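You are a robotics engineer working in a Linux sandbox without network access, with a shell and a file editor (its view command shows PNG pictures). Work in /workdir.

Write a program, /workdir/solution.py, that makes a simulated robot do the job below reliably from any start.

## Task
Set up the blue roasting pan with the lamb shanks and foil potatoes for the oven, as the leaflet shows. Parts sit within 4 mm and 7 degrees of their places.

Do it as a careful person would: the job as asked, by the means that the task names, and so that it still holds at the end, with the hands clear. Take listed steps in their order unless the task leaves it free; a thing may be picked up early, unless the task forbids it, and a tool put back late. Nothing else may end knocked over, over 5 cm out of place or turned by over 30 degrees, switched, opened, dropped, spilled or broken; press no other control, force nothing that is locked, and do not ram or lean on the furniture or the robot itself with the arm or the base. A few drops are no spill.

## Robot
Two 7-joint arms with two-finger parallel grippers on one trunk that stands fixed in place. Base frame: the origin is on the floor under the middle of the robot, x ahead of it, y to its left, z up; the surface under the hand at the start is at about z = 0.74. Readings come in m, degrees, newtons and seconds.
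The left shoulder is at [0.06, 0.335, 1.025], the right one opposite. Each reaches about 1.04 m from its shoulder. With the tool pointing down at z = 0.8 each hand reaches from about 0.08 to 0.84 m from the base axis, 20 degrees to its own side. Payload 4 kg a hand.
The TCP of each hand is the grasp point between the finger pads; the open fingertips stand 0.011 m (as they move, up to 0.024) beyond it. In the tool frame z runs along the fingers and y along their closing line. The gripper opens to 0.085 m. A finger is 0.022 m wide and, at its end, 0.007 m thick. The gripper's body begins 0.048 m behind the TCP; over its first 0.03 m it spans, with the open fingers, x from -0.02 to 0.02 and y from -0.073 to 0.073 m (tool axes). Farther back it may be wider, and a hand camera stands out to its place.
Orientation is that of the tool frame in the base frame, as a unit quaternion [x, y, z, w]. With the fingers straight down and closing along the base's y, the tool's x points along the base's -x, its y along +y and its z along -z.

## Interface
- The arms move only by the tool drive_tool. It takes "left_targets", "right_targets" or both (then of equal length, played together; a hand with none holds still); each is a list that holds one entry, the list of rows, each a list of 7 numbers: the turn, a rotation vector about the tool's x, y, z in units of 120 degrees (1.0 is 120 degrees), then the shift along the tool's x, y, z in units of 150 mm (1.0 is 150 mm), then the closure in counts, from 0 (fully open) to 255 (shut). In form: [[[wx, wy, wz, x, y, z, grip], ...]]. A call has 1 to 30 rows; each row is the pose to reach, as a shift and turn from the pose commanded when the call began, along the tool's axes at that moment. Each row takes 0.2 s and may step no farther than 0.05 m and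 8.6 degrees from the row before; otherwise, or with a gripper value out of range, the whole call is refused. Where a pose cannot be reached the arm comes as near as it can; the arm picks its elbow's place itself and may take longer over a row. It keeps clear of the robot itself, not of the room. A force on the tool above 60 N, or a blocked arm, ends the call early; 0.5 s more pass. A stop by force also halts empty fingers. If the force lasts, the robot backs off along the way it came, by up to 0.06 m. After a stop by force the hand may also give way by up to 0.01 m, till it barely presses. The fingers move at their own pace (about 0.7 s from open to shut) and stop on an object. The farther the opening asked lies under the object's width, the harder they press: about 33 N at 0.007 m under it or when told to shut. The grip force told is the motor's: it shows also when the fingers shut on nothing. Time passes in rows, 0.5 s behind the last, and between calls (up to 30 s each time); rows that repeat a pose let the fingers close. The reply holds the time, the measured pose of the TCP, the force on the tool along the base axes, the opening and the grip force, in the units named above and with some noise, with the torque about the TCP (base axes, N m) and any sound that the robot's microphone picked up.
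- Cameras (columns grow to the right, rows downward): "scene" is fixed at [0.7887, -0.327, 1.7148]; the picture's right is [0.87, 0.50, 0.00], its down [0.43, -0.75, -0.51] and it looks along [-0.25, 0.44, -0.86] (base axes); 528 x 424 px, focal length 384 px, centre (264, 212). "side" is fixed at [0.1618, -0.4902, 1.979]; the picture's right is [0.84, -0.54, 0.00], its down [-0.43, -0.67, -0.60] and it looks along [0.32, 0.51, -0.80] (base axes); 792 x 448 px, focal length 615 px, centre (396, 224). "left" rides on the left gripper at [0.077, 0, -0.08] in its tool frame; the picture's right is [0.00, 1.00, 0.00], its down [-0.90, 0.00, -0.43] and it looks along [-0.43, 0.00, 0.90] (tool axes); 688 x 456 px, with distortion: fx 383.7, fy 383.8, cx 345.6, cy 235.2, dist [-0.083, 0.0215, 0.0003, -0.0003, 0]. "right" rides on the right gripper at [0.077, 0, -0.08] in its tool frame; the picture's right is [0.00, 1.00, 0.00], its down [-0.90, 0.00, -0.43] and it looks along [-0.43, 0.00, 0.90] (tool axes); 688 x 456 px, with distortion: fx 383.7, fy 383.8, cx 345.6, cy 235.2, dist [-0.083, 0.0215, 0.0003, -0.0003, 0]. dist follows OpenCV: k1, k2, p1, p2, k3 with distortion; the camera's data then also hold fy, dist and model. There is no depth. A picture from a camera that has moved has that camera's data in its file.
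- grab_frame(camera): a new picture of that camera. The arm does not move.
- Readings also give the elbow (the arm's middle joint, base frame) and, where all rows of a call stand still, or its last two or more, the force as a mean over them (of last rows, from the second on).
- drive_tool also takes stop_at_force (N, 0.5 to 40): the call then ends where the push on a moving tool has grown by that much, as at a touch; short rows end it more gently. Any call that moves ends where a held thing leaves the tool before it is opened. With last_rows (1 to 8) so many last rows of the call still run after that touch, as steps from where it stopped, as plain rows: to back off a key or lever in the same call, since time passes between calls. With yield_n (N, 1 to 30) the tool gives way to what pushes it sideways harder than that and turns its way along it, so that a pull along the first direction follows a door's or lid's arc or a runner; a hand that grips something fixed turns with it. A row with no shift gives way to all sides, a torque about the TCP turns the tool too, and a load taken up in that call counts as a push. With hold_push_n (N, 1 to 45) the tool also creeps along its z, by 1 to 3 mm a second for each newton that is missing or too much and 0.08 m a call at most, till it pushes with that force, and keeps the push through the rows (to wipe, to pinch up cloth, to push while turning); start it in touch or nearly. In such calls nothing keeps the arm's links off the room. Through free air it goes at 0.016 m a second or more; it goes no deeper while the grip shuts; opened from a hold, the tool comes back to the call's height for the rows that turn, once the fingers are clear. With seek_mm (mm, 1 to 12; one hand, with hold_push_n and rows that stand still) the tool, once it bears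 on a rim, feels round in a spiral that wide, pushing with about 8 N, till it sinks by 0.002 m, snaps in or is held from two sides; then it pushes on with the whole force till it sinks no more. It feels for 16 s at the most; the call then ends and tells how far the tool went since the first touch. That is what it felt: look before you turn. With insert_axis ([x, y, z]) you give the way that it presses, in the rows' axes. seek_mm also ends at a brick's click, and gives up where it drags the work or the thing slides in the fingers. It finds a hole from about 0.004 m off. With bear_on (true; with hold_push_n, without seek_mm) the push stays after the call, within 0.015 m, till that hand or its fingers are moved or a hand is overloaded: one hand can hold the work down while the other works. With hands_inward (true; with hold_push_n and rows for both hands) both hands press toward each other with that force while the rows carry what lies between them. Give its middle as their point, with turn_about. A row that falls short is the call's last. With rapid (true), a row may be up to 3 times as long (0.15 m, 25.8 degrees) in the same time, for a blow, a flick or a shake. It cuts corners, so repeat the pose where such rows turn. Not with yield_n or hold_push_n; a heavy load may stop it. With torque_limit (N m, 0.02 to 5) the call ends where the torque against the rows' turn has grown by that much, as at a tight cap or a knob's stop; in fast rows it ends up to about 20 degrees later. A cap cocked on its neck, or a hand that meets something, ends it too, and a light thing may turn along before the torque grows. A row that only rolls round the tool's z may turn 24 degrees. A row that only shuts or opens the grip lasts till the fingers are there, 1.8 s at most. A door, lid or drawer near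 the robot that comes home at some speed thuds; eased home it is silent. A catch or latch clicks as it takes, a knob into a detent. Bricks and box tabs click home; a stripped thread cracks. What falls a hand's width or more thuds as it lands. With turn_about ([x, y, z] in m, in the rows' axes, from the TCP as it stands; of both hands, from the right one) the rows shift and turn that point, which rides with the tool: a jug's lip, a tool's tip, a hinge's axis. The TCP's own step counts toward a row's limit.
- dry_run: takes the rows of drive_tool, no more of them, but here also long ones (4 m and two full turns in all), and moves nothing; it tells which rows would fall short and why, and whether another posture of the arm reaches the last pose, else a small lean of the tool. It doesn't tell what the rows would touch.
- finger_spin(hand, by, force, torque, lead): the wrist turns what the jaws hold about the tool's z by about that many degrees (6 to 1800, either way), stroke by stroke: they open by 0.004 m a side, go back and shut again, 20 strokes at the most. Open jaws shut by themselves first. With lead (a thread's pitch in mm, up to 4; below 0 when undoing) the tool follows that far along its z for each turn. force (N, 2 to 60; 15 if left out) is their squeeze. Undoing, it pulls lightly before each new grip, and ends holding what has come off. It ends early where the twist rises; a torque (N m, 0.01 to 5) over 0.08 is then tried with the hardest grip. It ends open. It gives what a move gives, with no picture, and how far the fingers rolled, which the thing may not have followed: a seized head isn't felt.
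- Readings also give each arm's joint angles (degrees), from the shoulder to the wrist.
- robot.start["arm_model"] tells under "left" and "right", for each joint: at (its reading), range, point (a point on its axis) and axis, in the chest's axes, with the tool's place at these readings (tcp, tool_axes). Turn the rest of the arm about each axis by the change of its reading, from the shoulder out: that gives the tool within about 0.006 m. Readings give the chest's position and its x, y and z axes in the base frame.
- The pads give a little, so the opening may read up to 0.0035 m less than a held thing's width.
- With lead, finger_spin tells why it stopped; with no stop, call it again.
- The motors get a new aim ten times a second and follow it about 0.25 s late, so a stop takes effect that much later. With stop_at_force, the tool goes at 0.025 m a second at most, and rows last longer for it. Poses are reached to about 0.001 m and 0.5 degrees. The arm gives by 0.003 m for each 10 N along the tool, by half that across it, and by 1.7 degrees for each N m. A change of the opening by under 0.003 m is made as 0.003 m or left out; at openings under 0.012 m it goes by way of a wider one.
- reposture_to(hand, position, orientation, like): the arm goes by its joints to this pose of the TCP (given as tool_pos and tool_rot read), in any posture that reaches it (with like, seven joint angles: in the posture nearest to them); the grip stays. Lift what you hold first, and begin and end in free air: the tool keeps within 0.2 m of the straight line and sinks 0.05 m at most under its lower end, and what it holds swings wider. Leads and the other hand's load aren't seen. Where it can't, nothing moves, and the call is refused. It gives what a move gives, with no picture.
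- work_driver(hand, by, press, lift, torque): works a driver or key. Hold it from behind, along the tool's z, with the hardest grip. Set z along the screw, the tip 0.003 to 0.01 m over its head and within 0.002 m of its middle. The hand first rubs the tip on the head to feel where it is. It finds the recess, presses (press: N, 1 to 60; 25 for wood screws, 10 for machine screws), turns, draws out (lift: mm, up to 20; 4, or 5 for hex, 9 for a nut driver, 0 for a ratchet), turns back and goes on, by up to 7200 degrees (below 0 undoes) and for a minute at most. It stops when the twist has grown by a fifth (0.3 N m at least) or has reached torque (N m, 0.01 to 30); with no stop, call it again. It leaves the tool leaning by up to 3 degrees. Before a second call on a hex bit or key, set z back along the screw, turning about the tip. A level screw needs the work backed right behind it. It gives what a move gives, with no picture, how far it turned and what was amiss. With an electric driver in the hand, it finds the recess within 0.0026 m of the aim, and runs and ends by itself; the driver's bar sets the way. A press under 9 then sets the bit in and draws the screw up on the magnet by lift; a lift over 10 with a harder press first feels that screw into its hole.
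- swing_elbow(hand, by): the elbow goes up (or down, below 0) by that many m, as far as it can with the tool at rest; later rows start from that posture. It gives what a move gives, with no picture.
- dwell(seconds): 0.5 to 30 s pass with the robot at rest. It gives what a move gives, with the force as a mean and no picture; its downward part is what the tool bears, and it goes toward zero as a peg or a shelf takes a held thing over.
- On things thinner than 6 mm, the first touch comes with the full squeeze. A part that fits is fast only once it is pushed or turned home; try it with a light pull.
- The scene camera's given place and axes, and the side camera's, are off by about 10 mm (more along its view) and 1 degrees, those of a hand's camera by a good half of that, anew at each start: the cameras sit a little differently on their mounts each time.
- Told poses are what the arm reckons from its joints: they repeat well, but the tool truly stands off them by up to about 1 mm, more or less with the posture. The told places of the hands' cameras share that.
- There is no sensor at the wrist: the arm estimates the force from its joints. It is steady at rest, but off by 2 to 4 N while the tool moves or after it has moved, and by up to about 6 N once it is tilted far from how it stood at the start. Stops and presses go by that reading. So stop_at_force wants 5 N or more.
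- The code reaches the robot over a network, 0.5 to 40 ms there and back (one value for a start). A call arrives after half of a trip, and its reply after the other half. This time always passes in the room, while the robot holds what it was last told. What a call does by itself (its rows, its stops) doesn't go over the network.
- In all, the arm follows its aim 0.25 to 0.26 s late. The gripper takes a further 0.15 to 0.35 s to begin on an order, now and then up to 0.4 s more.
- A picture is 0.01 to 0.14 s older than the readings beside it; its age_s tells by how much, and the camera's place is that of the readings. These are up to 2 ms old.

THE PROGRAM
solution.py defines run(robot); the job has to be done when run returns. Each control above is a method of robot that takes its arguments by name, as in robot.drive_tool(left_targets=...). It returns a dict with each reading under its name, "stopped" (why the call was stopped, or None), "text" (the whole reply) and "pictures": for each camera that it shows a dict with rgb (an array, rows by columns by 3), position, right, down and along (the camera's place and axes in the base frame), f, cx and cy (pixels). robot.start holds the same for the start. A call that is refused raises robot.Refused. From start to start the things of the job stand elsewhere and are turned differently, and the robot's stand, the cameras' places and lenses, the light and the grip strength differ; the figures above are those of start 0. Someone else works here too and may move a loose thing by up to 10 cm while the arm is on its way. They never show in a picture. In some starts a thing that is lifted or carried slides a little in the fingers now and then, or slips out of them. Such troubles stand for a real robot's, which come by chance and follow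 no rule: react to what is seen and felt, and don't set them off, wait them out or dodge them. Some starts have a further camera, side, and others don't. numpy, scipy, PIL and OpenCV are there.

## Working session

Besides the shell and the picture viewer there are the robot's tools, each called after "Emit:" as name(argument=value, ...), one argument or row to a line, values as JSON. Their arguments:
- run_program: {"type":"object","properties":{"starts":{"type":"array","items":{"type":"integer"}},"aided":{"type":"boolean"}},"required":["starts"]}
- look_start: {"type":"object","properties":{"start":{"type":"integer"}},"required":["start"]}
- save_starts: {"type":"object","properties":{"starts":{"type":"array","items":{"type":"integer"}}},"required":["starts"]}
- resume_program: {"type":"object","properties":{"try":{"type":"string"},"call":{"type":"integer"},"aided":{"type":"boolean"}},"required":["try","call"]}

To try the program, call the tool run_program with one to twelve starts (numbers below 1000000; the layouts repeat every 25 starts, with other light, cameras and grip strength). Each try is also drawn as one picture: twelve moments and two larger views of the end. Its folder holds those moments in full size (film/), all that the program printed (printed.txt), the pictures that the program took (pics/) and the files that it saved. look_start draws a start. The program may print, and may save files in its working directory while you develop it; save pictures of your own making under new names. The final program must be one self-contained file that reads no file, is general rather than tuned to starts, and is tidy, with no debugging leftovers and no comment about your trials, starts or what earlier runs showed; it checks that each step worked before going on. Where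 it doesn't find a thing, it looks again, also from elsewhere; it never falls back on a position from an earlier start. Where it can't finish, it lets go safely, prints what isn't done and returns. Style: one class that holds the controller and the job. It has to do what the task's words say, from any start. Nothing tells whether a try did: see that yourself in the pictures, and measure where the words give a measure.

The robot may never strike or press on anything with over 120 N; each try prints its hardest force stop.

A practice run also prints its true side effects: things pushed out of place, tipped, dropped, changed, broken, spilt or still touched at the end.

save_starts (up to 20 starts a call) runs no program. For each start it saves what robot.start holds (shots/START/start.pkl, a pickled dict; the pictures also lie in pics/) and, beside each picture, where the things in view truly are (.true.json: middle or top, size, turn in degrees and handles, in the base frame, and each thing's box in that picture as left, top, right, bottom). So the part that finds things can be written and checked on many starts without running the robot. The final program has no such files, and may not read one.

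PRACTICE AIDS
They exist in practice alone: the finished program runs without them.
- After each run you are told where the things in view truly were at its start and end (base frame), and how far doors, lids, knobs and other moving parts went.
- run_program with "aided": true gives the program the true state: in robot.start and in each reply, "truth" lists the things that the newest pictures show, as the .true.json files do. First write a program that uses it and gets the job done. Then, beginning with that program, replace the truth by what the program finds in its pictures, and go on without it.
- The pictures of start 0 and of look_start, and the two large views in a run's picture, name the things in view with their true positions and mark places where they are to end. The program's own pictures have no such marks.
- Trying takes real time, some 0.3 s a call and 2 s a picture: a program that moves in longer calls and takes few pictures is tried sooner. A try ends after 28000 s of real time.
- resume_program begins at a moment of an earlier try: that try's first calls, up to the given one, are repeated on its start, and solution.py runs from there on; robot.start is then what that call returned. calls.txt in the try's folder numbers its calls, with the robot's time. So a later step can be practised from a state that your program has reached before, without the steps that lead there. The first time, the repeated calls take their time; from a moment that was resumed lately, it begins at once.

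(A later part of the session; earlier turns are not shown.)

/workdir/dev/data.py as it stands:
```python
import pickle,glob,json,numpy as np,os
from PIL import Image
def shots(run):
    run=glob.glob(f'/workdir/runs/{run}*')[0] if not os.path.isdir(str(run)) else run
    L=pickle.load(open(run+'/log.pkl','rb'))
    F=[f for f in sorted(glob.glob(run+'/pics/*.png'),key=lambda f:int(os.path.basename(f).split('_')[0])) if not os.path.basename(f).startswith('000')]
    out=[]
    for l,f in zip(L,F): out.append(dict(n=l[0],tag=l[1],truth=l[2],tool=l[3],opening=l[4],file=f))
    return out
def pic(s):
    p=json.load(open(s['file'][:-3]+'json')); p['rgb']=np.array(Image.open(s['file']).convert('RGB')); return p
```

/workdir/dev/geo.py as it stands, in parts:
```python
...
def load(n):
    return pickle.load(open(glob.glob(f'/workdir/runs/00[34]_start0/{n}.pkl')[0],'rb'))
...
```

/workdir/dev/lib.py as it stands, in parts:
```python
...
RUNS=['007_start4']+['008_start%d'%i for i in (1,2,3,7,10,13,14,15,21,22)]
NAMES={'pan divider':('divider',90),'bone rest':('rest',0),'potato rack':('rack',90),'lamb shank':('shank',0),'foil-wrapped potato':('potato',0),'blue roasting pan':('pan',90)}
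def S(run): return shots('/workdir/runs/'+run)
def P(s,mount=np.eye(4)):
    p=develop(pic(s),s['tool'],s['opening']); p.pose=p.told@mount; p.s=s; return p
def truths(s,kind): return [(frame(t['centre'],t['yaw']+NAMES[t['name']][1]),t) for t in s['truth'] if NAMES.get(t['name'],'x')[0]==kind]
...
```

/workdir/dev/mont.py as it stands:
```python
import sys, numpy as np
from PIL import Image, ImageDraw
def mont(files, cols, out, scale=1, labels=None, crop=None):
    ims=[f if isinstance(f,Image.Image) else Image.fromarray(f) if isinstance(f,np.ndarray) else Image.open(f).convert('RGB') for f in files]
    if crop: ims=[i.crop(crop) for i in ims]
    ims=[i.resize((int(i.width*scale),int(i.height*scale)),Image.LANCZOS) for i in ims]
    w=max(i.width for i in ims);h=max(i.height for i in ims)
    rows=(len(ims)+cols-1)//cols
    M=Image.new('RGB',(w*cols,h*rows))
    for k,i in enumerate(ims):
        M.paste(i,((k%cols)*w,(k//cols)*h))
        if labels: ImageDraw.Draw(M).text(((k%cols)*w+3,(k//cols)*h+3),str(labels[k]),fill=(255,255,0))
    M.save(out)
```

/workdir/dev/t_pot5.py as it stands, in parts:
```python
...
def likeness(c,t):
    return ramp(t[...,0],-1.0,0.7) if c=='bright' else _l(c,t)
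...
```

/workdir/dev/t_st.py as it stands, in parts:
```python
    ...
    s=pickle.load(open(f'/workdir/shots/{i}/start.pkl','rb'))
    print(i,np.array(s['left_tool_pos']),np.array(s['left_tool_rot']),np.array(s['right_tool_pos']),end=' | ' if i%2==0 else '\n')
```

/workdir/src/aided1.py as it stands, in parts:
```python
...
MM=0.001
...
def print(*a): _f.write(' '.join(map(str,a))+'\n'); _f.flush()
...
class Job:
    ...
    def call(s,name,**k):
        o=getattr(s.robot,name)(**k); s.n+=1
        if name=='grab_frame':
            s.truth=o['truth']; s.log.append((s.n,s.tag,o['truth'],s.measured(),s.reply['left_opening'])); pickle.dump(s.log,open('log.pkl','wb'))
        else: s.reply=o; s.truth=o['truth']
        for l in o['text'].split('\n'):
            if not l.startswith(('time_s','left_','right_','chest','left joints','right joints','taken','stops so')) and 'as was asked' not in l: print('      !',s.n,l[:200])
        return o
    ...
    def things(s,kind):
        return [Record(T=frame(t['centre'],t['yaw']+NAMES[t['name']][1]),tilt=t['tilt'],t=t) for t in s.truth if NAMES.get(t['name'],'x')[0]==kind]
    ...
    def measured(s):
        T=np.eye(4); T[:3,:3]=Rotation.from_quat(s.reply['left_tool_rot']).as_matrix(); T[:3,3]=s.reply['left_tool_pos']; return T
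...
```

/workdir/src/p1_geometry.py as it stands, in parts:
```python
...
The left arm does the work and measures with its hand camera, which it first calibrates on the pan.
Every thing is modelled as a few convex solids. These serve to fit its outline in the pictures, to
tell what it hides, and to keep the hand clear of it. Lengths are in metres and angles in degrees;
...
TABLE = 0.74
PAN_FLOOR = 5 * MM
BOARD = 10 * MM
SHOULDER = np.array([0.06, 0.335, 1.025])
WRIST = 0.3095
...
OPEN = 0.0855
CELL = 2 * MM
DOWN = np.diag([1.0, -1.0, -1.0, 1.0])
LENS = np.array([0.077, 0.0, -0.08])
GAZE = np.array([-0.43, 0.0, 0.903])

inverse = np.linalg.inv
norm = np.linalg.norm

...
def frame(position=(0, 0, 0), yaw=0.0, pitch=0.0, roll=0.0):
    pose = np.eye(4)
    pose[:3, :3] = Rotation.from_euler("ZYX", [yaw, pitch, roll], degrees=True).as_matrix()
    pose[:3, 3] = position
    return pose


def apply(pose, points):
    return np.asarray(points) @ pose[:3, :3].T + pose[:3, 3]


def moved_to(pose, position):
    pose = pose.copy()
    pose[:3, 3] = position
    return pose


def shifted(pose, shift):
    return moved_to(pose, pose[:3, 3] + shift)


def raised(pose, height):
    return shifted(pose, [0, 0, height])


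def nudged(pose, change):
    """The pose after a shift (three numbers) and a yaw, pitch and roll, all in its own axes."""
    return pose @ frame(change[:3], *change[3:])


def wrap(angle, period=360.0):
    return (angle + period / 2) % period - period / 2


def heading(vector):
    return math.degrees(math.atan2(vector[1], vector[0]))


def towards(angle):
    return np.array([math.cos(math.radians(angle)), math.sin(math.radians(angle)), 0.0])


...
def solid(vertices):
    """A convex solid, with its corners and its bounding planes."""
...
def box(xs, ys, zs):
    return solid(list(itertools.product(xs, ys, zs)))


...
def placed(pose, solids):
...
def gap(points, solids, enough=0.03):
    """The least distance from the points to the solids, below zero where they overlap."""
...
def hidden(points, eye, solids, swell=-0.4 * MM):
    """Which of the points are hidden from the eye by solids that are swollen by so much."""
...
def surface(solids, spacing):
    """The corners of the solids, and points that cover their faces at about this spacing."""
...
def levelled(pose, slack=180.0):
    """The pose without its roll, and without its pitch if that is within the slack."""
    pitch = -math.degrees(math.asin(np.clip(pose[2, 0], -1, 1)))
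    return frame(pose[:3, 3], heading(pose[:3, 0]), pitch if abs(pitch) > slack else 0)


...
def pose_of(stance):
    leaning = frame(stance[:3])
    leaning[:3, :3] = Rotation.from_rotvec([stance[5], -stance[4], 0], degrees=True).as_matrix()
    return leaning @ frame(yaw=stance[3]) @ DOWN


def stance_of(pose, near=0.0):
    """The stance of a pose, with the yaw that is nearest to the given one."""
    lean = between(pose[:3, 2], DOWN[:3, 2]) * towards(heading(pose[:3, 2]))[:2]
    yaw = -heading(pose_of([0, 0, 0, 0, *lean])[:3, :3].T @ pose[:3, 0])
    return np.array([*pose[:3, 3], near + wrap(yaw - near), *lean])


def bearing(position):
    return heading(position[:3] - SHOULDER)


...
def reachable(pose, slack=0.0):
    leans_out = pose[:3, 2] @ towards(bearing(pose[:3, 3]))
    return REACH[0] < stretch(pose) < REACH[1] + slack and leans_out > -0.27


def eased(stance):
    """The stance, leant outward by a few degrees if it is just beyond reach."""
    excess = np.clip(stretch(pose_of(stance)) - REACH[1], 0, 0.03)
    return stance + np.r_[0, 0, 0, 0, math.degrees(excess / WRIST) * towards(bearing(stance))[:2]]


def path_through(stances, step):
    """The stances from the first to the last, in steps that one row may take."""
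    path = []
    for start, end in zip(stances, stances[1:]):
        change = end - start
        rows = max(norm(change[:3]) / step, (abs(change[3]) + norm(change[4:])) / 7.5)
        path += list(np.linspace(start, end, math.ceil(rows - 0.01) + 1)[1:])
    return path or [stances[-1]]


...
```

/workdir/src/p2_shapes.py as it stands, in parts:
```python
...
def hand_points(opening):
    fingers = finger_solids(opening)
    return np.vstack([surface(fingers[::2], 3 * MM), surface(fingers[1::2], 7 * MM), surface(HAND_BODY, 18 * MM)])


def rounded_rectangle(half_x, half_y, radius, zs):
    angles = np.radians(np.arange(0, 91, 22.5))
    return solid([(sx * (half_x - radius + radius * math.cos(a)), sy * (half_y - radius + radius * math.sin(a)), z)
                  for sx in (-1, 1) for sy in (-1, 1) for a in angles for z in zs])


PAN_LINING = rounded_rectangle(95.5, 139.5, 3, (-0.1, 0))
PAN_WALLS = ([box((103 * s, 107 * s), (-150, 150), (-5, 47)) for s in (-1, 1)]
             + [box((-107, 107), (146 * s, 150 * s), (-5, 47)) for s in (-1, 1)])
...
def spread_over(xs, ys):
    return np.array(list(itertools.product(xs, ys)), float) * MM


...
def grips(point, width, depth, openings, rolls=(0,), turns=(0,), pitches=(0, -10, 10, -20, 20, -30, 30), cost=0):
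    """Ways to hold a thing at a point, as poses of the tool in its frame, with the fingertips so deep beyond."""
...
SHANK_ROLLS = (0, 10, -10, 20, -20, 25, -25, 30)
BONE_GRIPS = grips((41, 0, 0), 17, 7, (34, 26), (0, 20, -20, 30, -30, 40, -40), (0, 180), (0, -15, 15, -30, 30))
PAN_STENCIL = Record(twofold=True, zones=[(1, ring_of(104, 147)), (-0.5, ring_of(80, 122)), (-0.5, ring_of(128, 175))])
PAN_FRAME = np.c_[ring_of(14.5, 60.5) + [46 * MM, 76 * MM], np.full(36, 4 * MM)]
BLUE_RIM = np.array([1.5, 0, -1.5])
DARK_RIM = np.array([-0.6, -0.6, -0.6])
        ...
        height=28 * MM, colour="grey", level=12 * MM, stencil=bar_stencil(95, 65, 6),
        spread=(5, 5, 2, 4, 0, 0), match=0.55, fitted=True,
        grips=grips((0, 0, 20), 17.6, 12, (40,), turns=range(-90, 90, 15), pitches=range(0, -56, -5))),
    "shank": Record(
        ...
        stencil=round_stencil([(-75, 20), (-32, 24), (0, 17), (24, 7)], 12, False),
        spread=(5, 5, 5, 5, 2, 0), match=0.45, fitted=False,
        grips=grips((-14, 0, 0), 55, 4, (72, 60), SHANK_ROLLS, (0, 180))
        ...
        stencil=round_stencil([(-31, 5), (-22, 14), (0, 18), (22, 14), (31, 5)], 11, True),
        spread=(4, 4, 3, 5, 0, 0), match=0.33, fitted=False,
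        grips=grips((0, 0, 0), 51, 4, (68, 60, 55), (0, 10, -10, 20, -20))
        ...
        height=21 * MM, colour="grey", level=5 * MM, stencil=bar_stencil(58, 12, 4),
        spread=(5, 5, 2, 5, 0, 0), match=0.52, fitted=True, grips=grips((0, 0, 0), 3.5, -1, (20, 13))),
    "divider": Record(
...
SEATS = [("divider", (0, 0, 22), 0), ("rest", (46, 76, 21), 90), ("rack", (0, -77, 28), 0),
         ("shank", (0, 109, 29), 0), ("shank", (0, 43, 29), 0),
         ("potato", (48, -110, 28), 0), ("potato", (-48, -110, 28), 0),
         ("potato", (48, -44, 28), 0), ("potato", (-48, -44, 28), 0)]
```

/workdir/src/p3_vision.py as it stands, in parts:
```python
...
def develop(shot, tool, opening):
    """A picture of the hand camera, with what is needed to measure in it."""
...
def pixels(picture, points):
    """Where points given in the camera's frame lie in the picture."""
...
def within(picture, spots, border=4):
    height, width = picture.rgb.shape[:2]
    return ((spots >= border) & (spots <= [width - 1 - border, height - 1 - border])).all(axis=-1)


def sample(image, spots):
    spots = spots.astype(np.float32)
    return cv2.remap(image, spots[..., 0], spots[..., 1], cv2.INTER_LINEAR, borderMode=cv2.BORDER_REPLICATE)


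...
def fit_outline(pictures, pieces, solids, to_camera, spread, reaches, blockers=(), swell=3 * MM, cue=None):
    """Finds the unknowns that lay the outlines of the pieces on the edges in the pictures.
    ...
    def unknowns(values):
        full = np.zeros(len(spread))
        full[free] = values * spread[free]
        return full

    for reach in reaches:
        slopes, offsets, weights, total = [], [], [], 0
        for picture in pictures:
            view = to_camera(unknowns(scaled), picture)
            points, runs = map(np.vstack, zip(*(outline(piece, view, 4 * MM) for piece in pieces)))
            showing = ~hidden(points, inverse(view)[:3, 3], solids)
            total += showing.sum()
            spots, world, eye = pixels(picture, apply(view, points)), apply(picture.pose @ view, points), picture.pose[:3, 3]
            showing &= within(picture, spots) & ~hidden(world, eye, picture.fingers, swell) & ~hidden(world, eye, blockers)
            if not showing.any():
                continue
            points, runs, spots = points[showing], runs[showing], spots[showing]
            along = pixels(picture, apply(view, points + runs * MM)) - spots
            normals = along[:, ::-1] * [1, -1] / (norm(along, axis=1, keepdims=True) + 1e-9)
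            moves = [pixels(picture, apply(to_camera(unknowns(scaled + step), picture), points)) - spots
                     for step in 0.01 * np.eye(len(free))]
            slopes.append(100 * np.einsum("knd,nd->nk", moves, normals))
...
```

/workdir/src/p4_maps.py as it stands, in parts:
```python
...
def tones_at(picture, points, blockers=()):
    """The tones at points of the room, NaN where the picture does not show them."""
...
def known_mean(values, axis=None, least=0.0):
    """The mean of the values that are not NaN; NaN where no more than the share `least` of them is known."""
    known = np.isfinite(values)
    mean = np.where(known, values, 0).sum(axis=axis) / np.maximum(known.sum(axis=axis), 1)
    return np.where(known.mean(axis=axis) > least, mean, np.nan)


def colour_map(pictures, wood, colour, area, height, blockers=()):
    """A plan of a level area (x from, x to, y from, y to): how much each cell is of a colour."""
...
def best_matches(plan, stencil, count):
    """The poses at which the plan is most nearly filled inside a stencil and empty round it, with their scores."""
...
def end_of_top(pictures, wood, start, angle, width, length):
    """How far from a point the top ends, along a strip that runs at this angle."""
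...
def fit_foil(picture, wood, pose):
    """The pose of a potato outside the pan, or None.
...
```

```bash
cd /workdir/dev; cat > t_pot6.py <<'E'
from lib import *
cal=pickle.load(open('cal.pkl','rb')); K=KINDS['potato']
cells=spread_over(range(-30,31,2),range(-16,17,2)); cells=cells[norm(cells/[30,16],axis=1)<MM]
def feat(p,T,wood):
    t=tones_at(p,apply(T,np.c_[cells,np.full(len(cells),18*MM)]))-wood
    return [np.nanstd(t[:,0]),np.nanpercentile(t[:,0],95),np.nanmean(likeness('grey',t))]
A=[];B=[]
for run in RUNS:
    m,pan,_=cal[run]; sh=S(run)
    g=np.c_[spread_over(range(330,600,10),range(0,600,10)),np.full(27*60,TABLE)]
    wood=np.nanmedian(tones_at(P(sh[0]),g),0)
    for i,s in enumerate(sh):
        if s['tag'] not in('check potato','check rack'): continue
        p=P(s,m); TT=[G for G,t in truths(s,'potato')]
        for k,pos,yaw in SEATS[5:]:
            T0=pan@frame(np.array(pos)*MM)
            if norm((p.pose-T0)[:2,3])>.085: continue
            r=fit_outline([p],K.edges,K.solids,lambda u,p:inverse(p.pose)@nudged(T0,u),[.004,.004,.003,5,0,0],(12,6),placed(pan,PAN_WALLS),cue=DARK_RIM)
            T=nudged(T0,r.unknowns); d=min([norm((T0-G)[:2,3]) for G in TT]+[1])
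            if d<.005: A.append([r.match,*feat(p,T,wood),norm((p.pose-T0)[:2,3])*1000,r.unknowns[2]*1000])
            elif d>.06: B.append([r.match,*feat(p,T,wood)])
for X in (A,B): print(len(X),np.percentile(X,[0,5,50,95,100],axis=0).T)
A=np.array(A); print(np.sort(A[A[:,4]<40,0])[:8])
E
python3 t_pot6.py
```

```text
79 [[ 0.44  0.52  0.67  0.79  0.81]
 [ 0.19  0.2   0.25  0.31  0.34]
 [ 0.48  0.59  0.79  0.93  0.96]
 [ 0.97  1.    1.    1.    1.  ]
 [15.68 17.26 31.52 77.6  81.86]
 [-3.27 -1.28  0.01  1.02  1.79]]
69 [[ 0.1   0.13  0.16  0.18  0.2 ]
 [ 0.03  0.04  0.07  0.16  0.27]
 [-0.04  0.12  0.37  0.76  0.85]
 [ 0.94  1.    1.    1.    1.  ]]
[0.56 0.59 0.6  0.6  0.61 0.61 0.61 0.61]
```

```bash
cd /workdir; python3 - <<'E'
p='src/p2_shapes.py'; s=open(p).read()
s=s.replace('''PAN_STENCIL =''','''
def oval(half_x, half_y, count):
    return np.array([towards(angle)[:2] for angle in np.arange(count) * 360 / count]) * [half_x * MM, half_y * MM]


RIM_STENCIL = Record(twofold=True, zones=[(0.7, oval(20, 8, 12)), (-1, oval(37, 23, 24)), (0.7, oval(44, 29, 24))])
PAN_STENCIL =''').replace("(0, -15, 15, -30, 30))\n\ndef oval","(0, -15, 15, -30, 30))\n\n\ndef oval")
s=s.replace("spread=(5, 5, 2, 4, 0, 0), match=0.55, fitted=True,\n        grips=grips((0, 0, 20)","spread=(5, 5, 2, 4, 0, 0), match=0.65, fitted=True,\n        grips=grips((0, 0, 20)")
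s=s.replace("match=0.45","match=0.48").replace("match=0.33","match=0.45").replace("match=0.52","match=0.58").replace("match=0.55","match=0.62")
open(p,'w').write(s)
E
cat > src/p5_job.py <<'E'


# ---------------------------------------------------------------- the job

class Stuck(Exception):
    """The job cannot go on."""


class RoastingJob:
    """Drives the left arm and its camera, keeps track of the parts, and works through the leaflet."""

    def __init__(self, robot):
        self.robot = robot
        self.reply = robot.start
        self.yaw = 0.0
        self.opening = OPEN
        self.mount = np.eye(4)
        self.wood = self.pan = self.top = self.bare = self.held = None
        self.room = [box((-1000, 2000), (-2000, 2000), (0, TABLE / MM))]
        self.seats = [Record(kind=kind, place=place, yaw=yaw, pose=None, part=None, tries=0) for kind, place, yaw in SEATS]
        self.parts = [Record(kind=kind, pose=None, picture=None, failed=[])
                      for kind in KINDS for seat in self.seats if seat.kind == kind]

    def run(self):
        try:
            self.make_room()
            self.calibrate()
            self.survey()
            while self.open_seats():
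                self.work_on(self.open_seats()[0])
                if not self.open_seats():
                    self.review()
        except (Stuck, self.robot.Refused) as reason:
            print(f"Cannot go on: {reason}")
        finally:
            self.withdraw()
        for seat in self.open_seats():
            print(f"Not done: the {seat.kind} is not in its place at {seat.place[:2]} mm from the pan's middle.")
        if not self.open_seats():
            print("The pan is set up as the leaflet shows.")

    # ------------------------------------------------------------ moving

    def tool(self):
        pose = frame(self.reply["left_tool_pos"])
        pose[:3, :3] = Rotation.from_quat(self.reply["left_tool_rot"]).as_matrix()
        return pose

    def stance(self):
        return stance_of(self.tool(), self.yaw)

    def drive(self, poses, **options):
        back, rows = inverse(self.tool()), []
        for pose in poses:
            turn = Rotation.from_matrix((back @ pose)[:3, :3]).as_rotvec(degrees=True)
            rows.append(np.r_[turn / 120, (back @ pose)[:3, 3] / 0.15, 255 * (1 - self.opening / OPEN)].tolist())
        self.reply = self.robot.drive_tool(left_targets=[rows], **options)
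        return not self.reply["stopped"]

    def follow(self, stances, step, **options):
        """Goes through the stances; False if something stopped the arm on its way."""
        path = path_through([self.stance()] + stances, step)
        while path:
            stretch_of_path, path = path[:22], path[22:]
            arrived = self.drive([pose_of(stance) for stance in stretch_of_path], **options)
            position = self.tool()[:3, 3]
            nearest = min(stretch_of_path[::-1], key=lambda stance: round(norm(stance[:3] - position) / 0.01)
                          + abs(wrap(stance[3] - self.stance()[3])) / 10)
            self.yaw = nearest[3]
            if not arrived or (path and norm(stretch_of_path[-1][:3] - position) > 0.008):
                return False
        return True

    def move(self, goal, step=0.02, **options):
        return self.follow([eased(stance_of(goal, self.yaw))], step, **options)

    def set_fingers(self, opening):
        self.opening = opening
        self.drive([self.tool()])

    def travel(self, goal, load=None):
        """Goes up, across and down to the goal, by way of open space if the direct way is tight."""
        start, end = self.stance(), eased(stance_of(goal, bearing(goal[:3, 3]) + 8))
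        height = max(start[2], end[2], 0 if load is not None else TABLE + 0.13)
        up, over = (eased(np.r_[stance[:2], height, stance[3:]]) for stance in (start, end))
        way = [up, over, end]
        if self.top:
            limits = [self.pan[0, 3], self.top.left - 0.17]
            detour = [np.r_[np.minimum(stance[:2], limits), stance[2:]] for stance in (up, over)]
            points = hand_points(OPEN) if load is None else np.vstack([hand_points(OPEN), load])
            gaps = [gap(apply(pose_of(stance), points), self.room) for stance in path_through([up, over], 0.03)]
            if min(gaps) < 0.02 and norm(up - over) > 0.05:
                way = [up, *detour, over, end]
        return self.follow(way, 0.04 if load is None else 0.025)

    def make_room(self):
        """Parks the right arm, and brings the left one into a posture that serves the whole top."""
        self.robot.reposture_to(hand="right", position=[0.35, -0.42, 1.08], orientation=[1, 0, 0, 0],
                                like=[-15, 0, 0, 100, 0, 80, 15])
        pose = pose_of([0.5, SHOULDER[1], 1.08, 0, 18, 0])
        self.reply = self.robot.reposture_to(hand="left", position=pose[:3, 3].tolist(), like=[0, 15, 0, 95, 0, 55, 0],
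                                             orientation=Rotation.from_matrix(pose[:3, :3]).as_quat().tolist())

    def withdraw(self):
        try:
            if self.held:
                self.put_back(*self.held)
            self.travel(pose_of([0.45, SHOULDER[1], 1.05, 0, 10, 0]))
        except self.robot.Refused as reason:
            print(f"The arm stays where it is: {reason}")

    # ------------------------------------------------------------ looking

    def snap(self):
        shot = self.robot.grab_frame(camera="left")["pictures"]["left"]
        picture = develop(shot, self.tool(), min(self.reply["left_opening"], OPEN))
        picture.pose = picture.told @ self.mount
        return picture

    def look_at(self, target, distance=0.24):
        """A picture from as nearly straight above the target as reach and room allow."""
        options = itertools.product((0, 30, -30, 60, -60, 90, -90), range(-30, 41, 10), range(-30, 31, 10))
        for turn, *tilt in sorted(options, key=lambda option: norm(option[1:]) + 0.12 * abs(option[0])):
            yaw = bearing(target) + turn
            pose = aimed_at(target, distance, yaw, 25 * towards(yaw)[:2] + tilt)
            if reachable(pose) and gap(apply(pose, hand_points(OPEN)), self.room) > 0.025:
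                self.opening = OPEN
                self.travel(pose)
                break
        return self.snap()

    def look_round(self, offsets, distance):
        return [self.look_at(self.pan[:3, 3] + [x, y, 0], distance) for x, y in offsets]

    def calibrate(self):
        """Finds the pan, and on it both its exact place and how the camera sits on the hand."""
        pictures = []
        for shift in (0, -0.15, 0.12, -0.3):
            self.travel(pose_of([0.52, SHOULDER[1] + shift, 1.1, 0, 20, 0]))
            pictures.append(self.snap())
            top = np.c_[spread_over(range(330, 600, 10), range(0, 600, 10)), np.full(27 * 60, TABLE)]
            self.wood = np.nanmedian(np.vstack([tones_at(picture, top) for picture in pictures]), axis=0)
            plan = colour_map(pictures, self.wood, "blue", (0.35, 1.0, -0.2, 0.8), TABLE + 0.04)
            for rough, score in best_matches(plan, PAN_STENCIL, 1):
                rough = frame([*rough[:2, 3], TABLE + PAN_FLOOR], wrap(heading(rough[:3, 0]), 180))
                if score > 0.5 and self.measure_pan(rough, pictures):
                    return
        raise Stuck("the pan is not to be seen")

    def measure_pan(self, rough, pictures):
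        for yaw, lean, distance in ((0, 25, 0.3), (-80, 12, 0.28), (80, 12, 0.28), (0, 0, 0.22)):
            self.travel(aimed_at(rough[:3, 3], distance, yaw, (lean, 0)))
            pictures.append(self.snap())
        fit = fit_outline(pictures[-5:], [PAN_LINING], PAN_WALLS,
                          lambda u, picture: inverse(nudged(picture.told, u[6:])) @ nudged(rough, u[:6]),
                          [0.01, 0.01, 0.001, 2, 0, 0, 0.006, 0.006, 0.009, 0.7, 0.7, 0.7], (30, 20, 10, 5),
                          swell=8 * MM, cue=BLUE_RIM)
        if fit.match < 0.5:
            return False
        self.mount = nudged(np.eye(4), fit.unknowns[6:])
        for picture in pictures:
            picture.pose = picture.told @ self.mount
        pan = moved_to(nudged(rough, fit.unknowns[:6]), [*nudged(rough, fit.unknowns[:6])[:2, 3], rough[2, 3]])

        def shows_frame(pose):
            return known_mean(np.array([likeness("blue", tones_at(picture, apply(pose, PAN_FRAME)) - self.wood)
                                        for picture in pictures]))

        self.pan = max(pan, pan @ frame(yaw=180), key=shows_frame)
        for seat in self.seats:
            seat.pose = self.pan @ frame(np.array(seat.place) * MM, seat.yaw)
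        self.overview = pictures
        return True

    def measure_room(self):
        """Finds where the top ends: at its front edge, at the wall on the left, and at the leaflet behind the pan."""
        x, y = self.pan[:2, 3]
        front = x - 0.12 - end_of_top(self.overview, self.wood, np.array([x - 0.12, y, TABLE]), 180, 0.5, 0.6)
        left = y + 0.16 + end_of_top(self.overview, self.wood, np.array([x - 0.15, y + 0.16, TABLE]), 90, 0.5, 0.6)
        back = x + 0.11 + end_of_top(self.overview, self.wood, np.array([x + 0.11, y + 0.03, TABLE]), 0, 0.16, 0.2)
        self.top = Record(front=front, left=left, area=(front + 0.006, 1.06, y - 0.62, left))
        wall = box((0, 1500), (left / MM - 2, left / MM + 300), (700, 2000))
        leaflet = solid([(back / MM + dx, side / MM, TABLE / MM + dz) for side in (y - 0.215, left)
                         for dx, dz in ((-4, 0), (136, 270), (220, 0))])
        self.room[1:] = placed(self.pan, PAN_WALLS) + [wall, leaflet]

    def survey(self):
        """Looks over the top for the parts."""
        self.measure_room()
        self.overview += self.look_round(SURVEY, 0.4)
        self.measure_room()
        self.bare = colour_map(self.overview, self.wood, "wood", self.top.area, TABLE)
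        for part in self.parts:
            part.pose = self.recognise(part, self.overview, self.top.area, LIKELY)
        for part in self.parts:
            if part.pose is None:
                self.locate(part)

    # ------------------------------------------------------------ finding and measuring

    def in_pan(self, pose, margin=0.0):
        return (np.abs(apply(inverse(self.pan), pose[:3, 3])[:2]) < np.array([0.107, 0.15]) + margin).all()

    def others(self, *parts):
        return [other for other in self.parts if other.pose is not None and not any(other is part for part in parts)]

    def obstacles(self, *parts):
        return self.room + [piece for other in self.others(*parts) for piece in placed(other.pose, KINDS[other.kind].solids)]

    def lying(self, kind, pose, picture):
        """The pose, level and at the height of what it lies on: the pan's floor, the rack, the board or the top."""
        if self.in_pan(pose):
            floor = PAN_FLOOR + (RACK_FLOOR if kind == "potato" and apply(inverse(self.pan), pose[:3, 3])[1] < 0 else 0)
        else:
            ring = np.c_[oval(42, 42, 24) + pose[:2, 3], np.full(24, TABLE + BOARD)]
            tone = tones_at(picture, ring) - self.wood
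            floor = BOARD if np.nansum(likeness("red", tone)) > np.nansum(likeness("wood", tone)) else 0
        return moved_to(levelled(pose), [*pose[:2, 3], TABLE + floor + KINDS[kind].height])

    def measure(self, part, guess, pictures):
        """The part's pose near a guess, and how well the pictures agree with it (0 to 1)."""
        kind, foil = KINDS[part.kind], part.kind == "potato"
        if foil and not self.in_pan(guess):
            pose = fit_foil(pictures[0], self.wood, guess)
            return (guess, 0.0) if pose is None else (pose, 0.9)
        spread = np.array(kind.spread) * [MM, MM, MM, 1, 1, 1]
        fit = fit_outline(pictures, kind.edges, kind.solids, lambda u, picture: inverse(picture.pose) @ nudged(guess, u),
                          spread, (14, 6), self.obstacles(part)[1:], cue=DARK_RIM if foil else None)
        return nudged(guess, fit.unknowns), fit.match * min(1.0, fit.share / 0.35)

    def recognise(self, part, pictures, area, certainty, guess=None, refuted=()):
        """Where in the area the pictures show the part best, or None if nowhere with that certainty."""
        kind, blockers = KINDS[part.kind], self.obstacles(part)[1:]
        plan = colour_map(pictures, self.wood, kind.colour, area, TABLE + kind.level, blockers, self.on_rack(part))
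        seeds = best_matches(plan, kind.stencil, 5)
        if part.kind == "potato" and guess is not None and self.in_pan(guess, 0.05):
            x, y = self.pan[:2, 3]
            plan = colour_map(pictures, self.wood, "bright", (x - 0.11, x + 0.11, y - 0.15, y + 0.15), TABLE + kind.level, blockers)
            seeds += [(pose, 0) for pose, _ in best_matches(plan, RIM_STENCIL, 6) if self.in_pan(pose)]
        if guess is not None:
            seeds += [(guess, 0)] + [(seat.pose, 0) for seat in self.open_seats(part) if apart(seat.pose, guess) < 0.1]
        best, found = -1, None
        for seed, score in seeds:
            showing = sorted((picture for picture in pictures if shows(picture, seed[:3, 3])),
                             key=lambda picture: apart(picture.pose, seed))[:2]
            if not showing:
                continue
            pose, match = self.measure(part, self.lying(part.kind, seed, showing[0]), showing)
            if part.kind == "potato" and not self.in_pan(pose):
                match = max(match * (1 + 0.1 * score), 0.44 * score)
            merit = match - (0 if guess is None else min(apart(pose, guess), 0.1))
            taken = gap(pose[None, :3, 3], blockers) < 8 * MM or sum(apart(pose, place) < 0.02 for place in refuted) > 1
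            if match > certainty * kind.match and merit > best and not taken:
                best, found = merit, pose
        return found

    def on_rack(self, part):
        return ()

    def searches(self, pose):
        """Ever wider sets of pictures in which to search for a part that was last known at this pose."""
        if pose is not None:
            if self.in_pan(pose, 0.05):
                for offset in PAN_QUARTERS:
                    yield self.look_round([offset], 0.26)
            yield [self.look_at(pose[:3, 3], 0.38)]
        for offsets in (SURVEY, WIDER_SURVEY):
            pictures = self.look_round(offsets, 0.4)
            yield pictures
            yield pictures

    def locate(self, part):
        """Measures a part from straight above; where it is not there, searches for it."""
        last, guess, refuted = part.pose, part.pose, []
        searches = self.searches(last)
        part.pose = None
        while len(refuted) < 14:
            if guess is None:
                pictures = next(searches, None)
                if pictures is None:
                    break
                guess = self.recognise(part, pictures, self.top.area, LIKELY, last, refuted)
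                continue
            picture = self.look_at(guess[:3, 3], 0.24 + 0.02 * (len(refuted) % 2))
            self.refresh(picture, self.others(part))
            found = self.recognise(part, [picture], self.area_round(guess), 1.0, guess)
            if found is not None and apart(found, guess) < 0.03:
                part.pose, part.picture = found, picture
                self.book(part)
                return
            refuted.append(guess)
            guess = found if found is not None else self.recognise(part, [picture], self.area_round(guess), LIKELY, guess, refuted + [guess])
        raise Stuck(f"a {part.kind} is not to be found")

    def area_round(self, pose, half=0.22):
        (x, y), area = pose[:2, 3], self.top.area
        return max(x - half, area[0]), x + half, y - half, min(y + half, area[3])

    def refresh(self, picture, parts):
        """Measures afresh those parts that the picture shows from above and that could have been moved."""
        for part in parts:
            fixed = KINDS[part.kind].fitted and self.seat_of(part)
            if not fixed and apart(picture.pose, part.pose) < 0.09 and shows(picture, part.pose[:3, 3], 70):
                pose, match = self.measure(part, part.pose, [picture])
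                if match > LIKELY * KINDS[part.kind].match:
                    part.pose = pose
                seat = self.seat_of(part)
                if seat and (match < LIKELY * KINDS[part.kind].match or not self.sits(part, seat, 1.25)):
                    seat.part = None

    # ------------------------------------------------------------ keeping track of the seats

    def open_seats(self, part=None):
        return [seat for seat in self.seats
                if (seat.part is None or seat.part is part) and (part is None or seat.kind == part.kind)]

    def seat_of(self, part):
        return next((seat for seat in self.seats if seat.part is part), None)

    def sits(self, part, seat, leniency=1.0):
        offset = inverse(seat.pose) @ part.pose
        turn = wrap(heading(offset[:3, 0]), 180 if KINDS[part.kind].stencil.twofold else 360)
        leniency = max(leniency, 1.25 if seat.tries > 2 else 1.0)
        return norm(offset[:2, 3]) < 3 * MM * leniency and abs(turn) < 4.8 * leniency and abs(offset[2, 3]) < 6 * MM

    def book(self, part):
        for seat in self.open_seats(part):
            seat.part = part if self.sits(part, seat) else None

    # ------------------------------------------------------------ planning

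    def plan(self, part, goals, grips=None, ignoring=None):
        """The easiest way to take a part and to set it down at one of the goals, or None if there is no room."""
        kind = KINDS[part.kind]
        flips = [frame(yaw=yaw) for yaw in ((0, 180) if kind.stencil.twofold else (0,))]
        start = levelled(part.pose, 4)
        options = []
        for grip, flip, goal, other_flip in itertools.product(grips or kind.grips, flips, goals, flips):
            pick, place = start @ flip @ grip.pose, goal @ other_flip @ grip.pose
            if all(reachable(pose) and reachable(raised(pose, 0.075), 0.025) for pose in (pick, place)):
                turns = [abs(wrap(heading(pose[:3, 0]) - bearing(pose[:3, 3]))) for pose in (pick, place)]
                cost = grip.cost + 0.05 * sum(turns) + 40 * sum(grip is failed for failed in part.failed)
                options.append(Record(cost=cost, grip=grip, hold=flip @ grip.pose, pick=pick, place=place))
        around = self.obstacles(part, ignoring)
        ground = placed(frame(start[:3, 3] - [0, 0, kind.height]), [box((-90, 90), (-90, 90), (-20, 0))])
        before = around + ground + placed(start, kind.solids)
        best = None
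        for option in sorted(options, key=lambda option: option.cost):
            if best and option.cost >= best.cost:
                break
            cost, option.opening = min((crowding(approach(option.pick), opening, before), opening)
                                       for opening in option.grip.openings)
            option.cost += cost
            if option.cost < (best.cost if best else np.inf):
                cost, option.release = min((crowding(approach(option.place), opening, around) + 300 * (option.grip.openings[0] - opening), opening)
                                           for opening in option.grip.openings)
                option.cost += cost + max(crowding([raised(pose, 0.012), raised(pose, 0.03)], option.grip.width, around)
                                          for pose in (option.pick, option.place)) / 2
                if option.cost < (best.cost if best else np.inf):
                    best = option
        return best

    def plan_into(self, part, seat, ignoring=None):
        """The plan for a seat, if no loose part lies in it."""
        loose = [piece for other in self.others(part, ignoring) if not self.seat_of(other)
                 for piece in placed(other.pose, KINDS[other.kind].solids)]
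        if gap(apply(seat.pose, surface(KINDS[part.kind].solids, 6 * MM)), loose) > -1 * MM:
            return self.plan(part, [seat.pose], ignoring=ignoring)
        return None

    def roomy(self, part, pose):
        return gap(apply(pose, surface(KINDS[part.kind].solids, 12 * MM)), self.obstacles(part)[1:], 0.04) > 0.033

    def bare_spots(self, part):
        """Poses on the bare top with room all round them, the nearest first."""
        bare = cv2.blur(np.nan_to_num(self.bare.cells).astype(np.float32), (60, 60), borderType=cv2.BORDER_CONSTANT)
        cells = np.argwhere(bare[::15, ::15] > 0.9) * 15
        spots = [moved_to(levelled(part.pose), [self.bare.xs[i], self.bare.ys[j], TABLE + KINDS[part.kind].height])
                 for i, j in cells]
        spots = [spot for spot in spots if self.top.front + 0.14 < spot[0, 3] < self.pan[0, 3] + 0.05
                 and spot[1, 3] < self.top.left - 0.12 and apart(spot, part.pose) > 0.06]
        spots.sort(key=lambda spot: apart(spot, part.pose))
        return list(itertools.islice((spot for spot in spots if self.roomy(part, spot)), 2))

    # ------------------------------------------------------------ handling

    def holding(self, plan):
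        return abs(self.reply["left_opening"] - plan.grip.width) < 0.002 + 0.1 * plan.grip.width

    def back_off(self):
        self.move(self.tool() @ frame([0, 0, -HOVER]), step=0.012)

    def take(self, part, plan):
        """Checks from close by that the part has stayed where it was, and grips it."""
        self.opening = plan.opening
        self.travel(plan.pick @ frame([0, 0, -HOVER]))
        picture = self.snap()
        pose, match = self.measure(part, part.pose, [picture])
        if match < LIKELY * KINDS[part.kind].match or apart(pose, part.pose) > 9 * MM:
            return False
        part.pose = self.measure(part, part.pose, [part.picture, picture])[0]
        plan.pick = levelled(part.pose, 4) @ plan.hold
        self.move(plan.pick @ frame([0, 0, -0.04]))
        self.move(plan.pick, stop_at_force=10)
        if norm((self.tool() - plan.pick)[:3, 3]) < 4 * MM:
            self.set_fingers(0)
            if self.holding(plan):
                self.held = part, plan
                return True
            self.set_fingers(plan.opening)
        part.failed.append(plan.grip)
        self.back_off()
        return False

    def carry(self, part, plan, place):
        """Brings what the hand holds to above a place; False if it has slipped out."""
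        kind = KINDS[part.kind]
        height = TABLE + CARRY + kind.height + plan.hold[2, 3]
        load = apply(inverse(plan.hold), surface(kind.solids, 12 * MM))
        for _ in range(3):
            if self.move(moved_to(self.tool(), [*self.tool()[:2, 3], max(height, self.tool()[2, 3])])):
                if self.holding(plan) and self.travel(moved_to(place, [*place[:2, 3], height]), load):
                    return self.holding(plan)
            if not self.holding(plan):
                break
        return False

    def lower(self, part, plan, place):
        """Lowers what the hand holds until it bears; False if it stays too high."""
        def short():
            return self.tool()[2, 3] - place[2, 3]

        if self.move(raised(place, 8 * MM), stop_at_force=8):
            self.move(raised(place, -1.5 * MM), step=2 * MM, stop_at_force=7)
        if short() > 2.5 * MM and self.holding(plan):
            if KINDS[part.kind].fitted and self.in_pan(place):
                down = (self.tool()[:3, :3].T @ [0, 0, -1]).tolist()
                self.drive([self.tool()] * 2, hold_push_n=12, seek_mm=4, insert_axis=down)
            else:
                self.move(raised(place, -1.5 * MM), step=3 * MM, stop_at_force=10)
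        return short() < 9 * MM

    def let_go(self, part, plan, opening):
        part.pose = self.tool() @ inverse(plan.hold)
        self.set_fingers(opening)
        self.held = None
        self.back_off()

    def put_back(self, part, plan):
        if self.carry(part, plan, plan.pick):
            self.lower(part, plan, plan.pick)
        self.let_go(part, plan, plan.opening)

    def transfer(self, part, plan):
        if self.take(part, plan):
            seated = self.carry(part, plan, plan.place) and self.lower(part, plan, plan.place)
            if seated or not self.holding(plan):
                self.let_go(part, plan, plan.release)
            else:
                part.failed.append(plan.grip)
                self.put_back(part, plan)

    def put_aside(self, part):
        """Moves a part to where it has room. A shank that cannot be lifted is drawn there by its bone."""
        seat = self.seat_of(part)
        plan = self.plan(part, self.bare_spots(part))
        if plan:
            if seat:
                seat.part = None
            self.transfer(part, plan)
        elif part.kind == "shank" and not self.in_pan(part.pose):
            goals = (shifted(levelled(part.pose), distance * towards(angle))
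                     for distance in (0.07, 0.1) for angle in (-90, -135, -45, 180, 0, 135, 45, 90))
            goals = [goal for goal in goals if self.roomy(part, goal) and goal[1, 3] < self.top.left - 0.09]
            plan = self.plan(part, goals[:2], BONE_GRIPS)
            if plan and self.take(part, plan):
                self.move(raised(plan.pick, 2 * MM))
                self.move(raised(plan.place, 2 * MM), step=0.005, stop_at_force=20)
                self.move(raised(self.tool(), -2 * MM))
                self.let_go(part, plan, plan.release)
        if plan:
            self.locate(part)
        return plan is not None

    # ------------------------------------------------------------ the steps

    def work_on(self, seat):
        """Makes one attempt at a seat: the nearest thing to do for it is done, and its outcome is measured."""
        seat.tries += 1
        if seat.tries > 10:
            raise Stuck(f"the {seat.kind} will not go into its place")
        loose = [part for part in self.parts if part.kind == seat.kind and not self.seat_of(part)]
        loose.sort(key=lambda part: (not self.in_pan(part.pose), self.in_pan(part.pose) * apart(part.pose, seat.pose),
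                                     len(part.failed) // 3, -part.pose[1, 3]))
        part = loose[0]
        if not self.in_pan(part.pose):
            part = next((part for part in loose if self.plan_into(part, seat)), loose[-1])
        if not self.just_seen(part):
            self.locate(part)
        if self.seat_of(part):
            return
        plan = self.plan_into(part, seat)
        if plan:
            self.transfer(part, plan)
            self.locate(part)
        else:
            self.make_way(part, seat)

    def just_seen(self, part):
        return part.picture is not None and np.allclose(part.picture.told[:3, 3], apply(self.tool(), LENS))

    def make_way(self, part, seat):
        """Moves whatever keeps a part from its seat, or else the part itself."""
        near = [other for other in self.others(part) if min(apart(other.pose, pose) for pose in (part.pose, seat.pose)) < 0.18
                and not (KINDS[other.kind].fitted and self.seat_of(other))]
        for other in sorted(near, key=lambda other: self.seat_of(other) is not None):
            if self.plan_into(part, seat, ignoring=other):
                self.locate(other)
                if self.put_aside(other):
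                    return
        if not self.just_seen(part):
            self.locate(part)
        self.put_aside(part)

    def review(self):
        """Looks at both halves of the pan once more; a part that has shifted loses its seat."""
        for y in (0.076, -0.077):
            self.refresh(self.look_at(apply(self.pan, [0, y, 0.028])), self.parts)


def run(robot):
    RoastingJob(robot).run()
E
python3 - <<'E'
p='/workdir/src/p5_job.py'; s=open(p).read()
s=s.replace(", blockers, self.on_rack(part))",", blockers)").replace('''    def on_rack(self, part):
        return ()

''','')
open(p,'w').write(s)
p='/workdir/src/p1_geometry.py'; s=open(p).read()
s=s.replace("BOARD = 10 * MM\n","RACK_FLOOR = 4 * MM\nBOARD = 10 * MM\n")
s=s.replace("CELL = 2 * MM\n","""HOVER = 0.055
CARRY = 0.08
CELL = 2 * MM
LIKELY = 0.72
""")
s=s.replace("\ninverse =","""SURVEY = ((-0.02, 0.22), (-0.26, 0.2), (-0.26, -0.26), (0.08, -0.3))
WIDER_SURVEY = ((0.12, -0.45), (-0.2, -0.5), (-0.33, -0.1), (-0.33, 0.3), (0.08, 0.28), (0.05, 0))
PAN_QUARTERS = ((0.04, -0.1), (-0.04, -0.1), (-0.04, 0.08), (0.04, 0.08))

inverse =""")
s=s.replace("def wrap(",'''def apart(first, second):
    """The level distance between two poses."""
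    return norm(first[:2, 3] - second[:2, 3])


def wrap(''')
s=s.replace("def path_through(",'''def aimed_at(target, distance, yaw, lean):
    """The pose of the tool from which its camera looks at the target."""
    pose = pose_of([0, 0, 0, yaw, *lean])
    return moved_to(pose, target - apply(pose, LENS + distance * GAZE))


def approach(pose):
    return [pose @ frame([0, 0, -back]) for back in (0, 0.012, 0.025, HOVER)]


def path_through(''')
open(p,'w').write(s)
p='/workdir/src/p2_shapes.py'; s=open(p).read()
s=s.replace("def rounded_rectangle(",'''def crowding(poses, opening, solids):
    """A cost that rises as the hand comes nearer to the solids, and is infinite where it would meet them."""
    least = np.inf
    for pose in poses:
        least = min(least, gap(apply(pose, hand_points(opening)), solids, 0.015))
        if least < -0.4 * MM:
            return np.inf
    return 60 * math.exp(-least / (2.5 * MM))


def rounded_rectangle(''')
open(p,'w').write(s)
p='/workdir/src/p3_vision.py'; s=open(p).read()
s=s.replace("def sample(",'''def shows(picture, point, border=25):
    spot = pixels(picture, apply(inverse(picture.pose), point[None]))
    return within(picture, spot, border)[0] and not hidden(point[None], picture.pose[:3, 3], picture.fingers, 3 * MM)[0]


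def sample(''')
open(p,'w').write(s)
E
cat > dev/t_plan.py <<'E'
from lib import *
exec(open('/workdir/src/p5_job.py').read())
import json
sys.path.insert(0,'/workdir/dev'); from layouts import things
def world(i):
    T=things(i); J=RoastingJob(Record(start={}))
    b=[t for t in T if t['name']=='blue roasting pan']
    if not b: return None
    J.pan=frame([*b[0]['centre'][:2],0.745]); x,y=J.pan[:2,3]
    for s in J.seats: s.pose=J.pan@frame(np.array(s.place)*MM,s.yaw)
    left=y+.406; back=x+.152; J.top=Record(front=x-.462,left=left,area=(x-.456,1.06,y-.62,left))
    J.room[1:]=placed(J.pan,PAN_WALLS)+[box((0,1500),(left/MM-2,left/MM+300),(700,2000)),solid([(back/MM+dx,side/MM,TABLE/MM+dz) for side in (y-.215,left) for dx,dz in ((-4,0),(136,270),(220,0))])]
    xs,ys=np.arange(x-.456,1.06,CELL),np.arange(y-.62,left,CELL); J.bare=Record(xs=xs,ys=ys,cells=np.ones((len(xs),len(ys))))
    J.bare.cells[:,ys<y-.45]=0; J.bare.cells[np.ix_(abs(xs-x)<.11,abs(ys-y)<.17)]=0
    for t in T:
        if t['name'] in NAMES and NAMES[t['name']][0]!='pan':
            k,a=NAMES[t['name']]; L=[p for p in J.parts if p.kind==k and p.pose is None]
            if L: L[0].pose=frame(t['centre'],t['yaw']+a)
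    return J
def desc(J,pl,part):
    h=pl.grip.pose; z=h[:3,2]
    return 'c%.0f x%d w%.0f o%.0f r%.0f (%d,%d)'%(pl.cost,pl.grip.point[0],pl.grip.width*1000,pl.opening*1000,pl.release*1000,round(math.degrees(math.asin(z[0]))),round(math.degrees(math.asin(z[1]))))
if __name__=='__main__':
  for i in map(int,sys.argv[1:]):
    J=world(i)
    if J is None: print(i,'no pan'); continue
    o=[]; t0=time.time()
    for s in J.seats:
        loose=sorted([p for p in J.parts if p.kind==s.kind and p.pose is not None and not J.seat_of(p)],key=lambda p:-p.pose[1,3])
        if not loose:
            p=[p for p in J.parts if p.kind==s.kind and p.pose is None][0]; p.pose=s.pose; s.part=p; o.append('-'); continue
        for p in loose:
            pl=J.plan_into(p,s)
            if pl: break
        if not pl:
            o.append('!%s wall %.0f yaw %.0f'%(s.kind,(J.top.left-p.pose[1,3])*1000,heading(p.pose[:3,0])))
            a=J.plan(p,J.bare_spots(p)); o.append('aside '+(desc(J,a,p) if a else 'none'))
            b=J.plan(p,[shifted(p.pose,[0,-.07,0])],BONE_GRIPS) if s.kind=='shank' else None; o.append('bone '+(desc(J,b,p) if b else 'none'))
        elif len(sys.argv)<4 or pl.cost>70 or s.kind=='shank': o.append(s.kind[:3]+' '+desc(J,pl,p))
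        p.pose=s.pose; s.part=p
    print(i,' | '.join(o),'%.0fs'%(time.time()-t0))
E
cd dev; python3 t_plan.py 0 9; python3 t_plan.py $(seq 1 24)
```

```text
0 div c4 x0 w3 o20 r20 (0,0) | res c11 x0 w4 o20 r20 (0,0) | rac c16 x0 w18 o40 r40 (35,0) | sha c51 x-14 w55 o72 r72 (0,30) | !shank wall 28 yaw 15 | aside none | bone none | pot c72 x0 w51 o68 r55 (0,-20) | pot c71 x0 w51 o68 r55 (0,-20) | pot c38 x0 w51 o68 r55 (0,0) | pot c40 x0 w51 o68 r55 (0,0) 16s
9 div c7 x0 w3 o20 r20 (0,0) | res c8 x0 w4 o20 r20 (0,0) | rac c13 x0 w18 o40 r40 (24,6) | sha c63 x-4 w52 o70 r56 (0,25) | !shank wall 15 yaw 178 | aside none | bone none | pot c71 x0 w51 o68 r55 (0,-20) | pot c75 x0 w51 o68 r55 (0,-20) | pot c41 x0 w51 o68 r55 (0,0) | pot c39 x0 w51 o68 r55 (0,0) 14s
1 sha c52 x-14 w55 o72 r72 (0,30) | sha c68 x-4 w52 o70 r56 (0,0) | pot c72 x0 w51 o68 r55 (0,-20) | pot c75 x0 w51 o68 r55 (0,-20) 15s
2 sha c52 x-14 w55 o72 r72 (0,30) | sha c72 x-4 w52 o70 r56 (0,0) | pot c73 x0 w51 o68 r55 (0,-20) 17s
3 sha c51 x-14 w55 o72 r72 (0,30) | sha c67 x-4 w52 o70 r56 (0,0) | pot c93 x0 w79 o85 r85 (-10,0) | pot c72 x0 w51 o68 r55 (0,-20) 19s
4 sha c137 x4 w46 o62 r51 (0,10) | sha c92 x-4 w52 o70 r56 (10,0) | pot c94 x0 w79 o85 r85 (-10,0) | pot c71 x0 w51 o68 r55 (0,-20) 18s
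5 no pan
6 sha c69 x-4 w52 o70 r56 (0,20) | sha c110 x4 w46 o62 r51 (-10,-10) | pot c93 x0 w79 o85 r85 (-10,0) | pot c81 x0 w51 o68 r55 (0,-20) 20s
7 sha c60 x-4 w52 o70 r56 (0,25) | !shank wall 49 yaw 151 | aside c34 x-14 w55 o72 r72 (20,-19) | bone c59 x41 w17 o26 r34 (15,-29) | pot c94 x0 w79 o85 r85 (-10,0) | pot c72 x0 w51 o68 r55 (0,-20) 23s
8 no pan
9 sha c63 x-4 w52 o70 r56 (0,25) | !shank wall 15 yaw 178 | aside none | bone none | pot c71 x0 w51 o68 r55 (0,-20) | pot c75 x0 w51 o68 r55 (0,-20) 17s
10 sha c123 x4 w46 o62 r51 (0,10) | sha c68 x-4 w52 o70 r56 (0,0) | pot c71 x0 w51 o68 r55 (0,-20) | pot c71 x0 w51 o68 r55 (0,-20) 18s
11 no pan
12 sha c52 x-14 w55 o72 r72 (0,30) | !shank wall 38 yaw 177 | aside c81 x-4 w52 o56 r70 (0,-30) | bone c32 x41 w17 o34 r34 (0,-30) | pot c75 x0 w51 o68 r55 (0,-20) 17s
13 sha c80 x-14 w55 o60 r72 (0,30) | sha c67 x-4 w52 o70 r56 (0,0) | pot c72 x0 w51 o68 r55 (0,-20) | pot c74 x0 w51 o68 r55 (0,-20) 16s
14 no pan
15 sha c72 x-4 w52 o70 r56 (0,20) | sha c68 x-4 w52 o70 r56 (0,0) | pot c71 x0 w51 o68 r55 (0,-20) | pot c74 x0 w51 o68 r55 (0,-20) 18s
16 sha c51 x-14 w55 o72 r72 (0,30) | !shank wall 16 yaw 0 | aside none | bone none | pot c70 x0 w51 o68 r55 (0,-20) | pot c77 x0 w51 o68 r55 (0,-20) 17s
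17 sha c103 x-14 w55 o60 r60 (10,29) | sha c68 x-4 w52 o70 r56 (0,0) | pot c76 x0 w51 o68 r55 (0,-20) | pot c76 x0 w51 o68 r55 (0,-20) 16s
18 sha c125 x4 w46 o51 r51 (0,20) | sha c67 x-4 w52 o70 r56 (0,0) | pot c70 x0 w51 o68 r55 (0,-20) | pot c78 x0 w51 o68 r55 (0,-20) 14s
19 no pan
20 sha c59 x-4 w52 o70 r56 (0,30) | sha c67 x-4 w52 o70 r56 (0,0) | pot c93 x0 w79 o85 r85 (-10,0) | pot c72 x0 w51 o68 r55 (0,-20) 15s
21 sha c58 x-4 w52 o70 r56 (0,25) | sha c68 x-4 w52 o70 r56 (0,0) | pot c70 x0 w51 o68 r55 (0,-20) | pot c78 x0 w51 o68 r55 (0,20) 17s
22 no pan
23 sha c53 x-4 w52 o70 r56 (0,30) | sha c74 x-4 w52 o70 r56 (0,0) | pot c72 x0 w51 o68 r55 (0,-20) | pot c70 x0 w51 o68 r55 (0,-20) 14s
24 no pan
```

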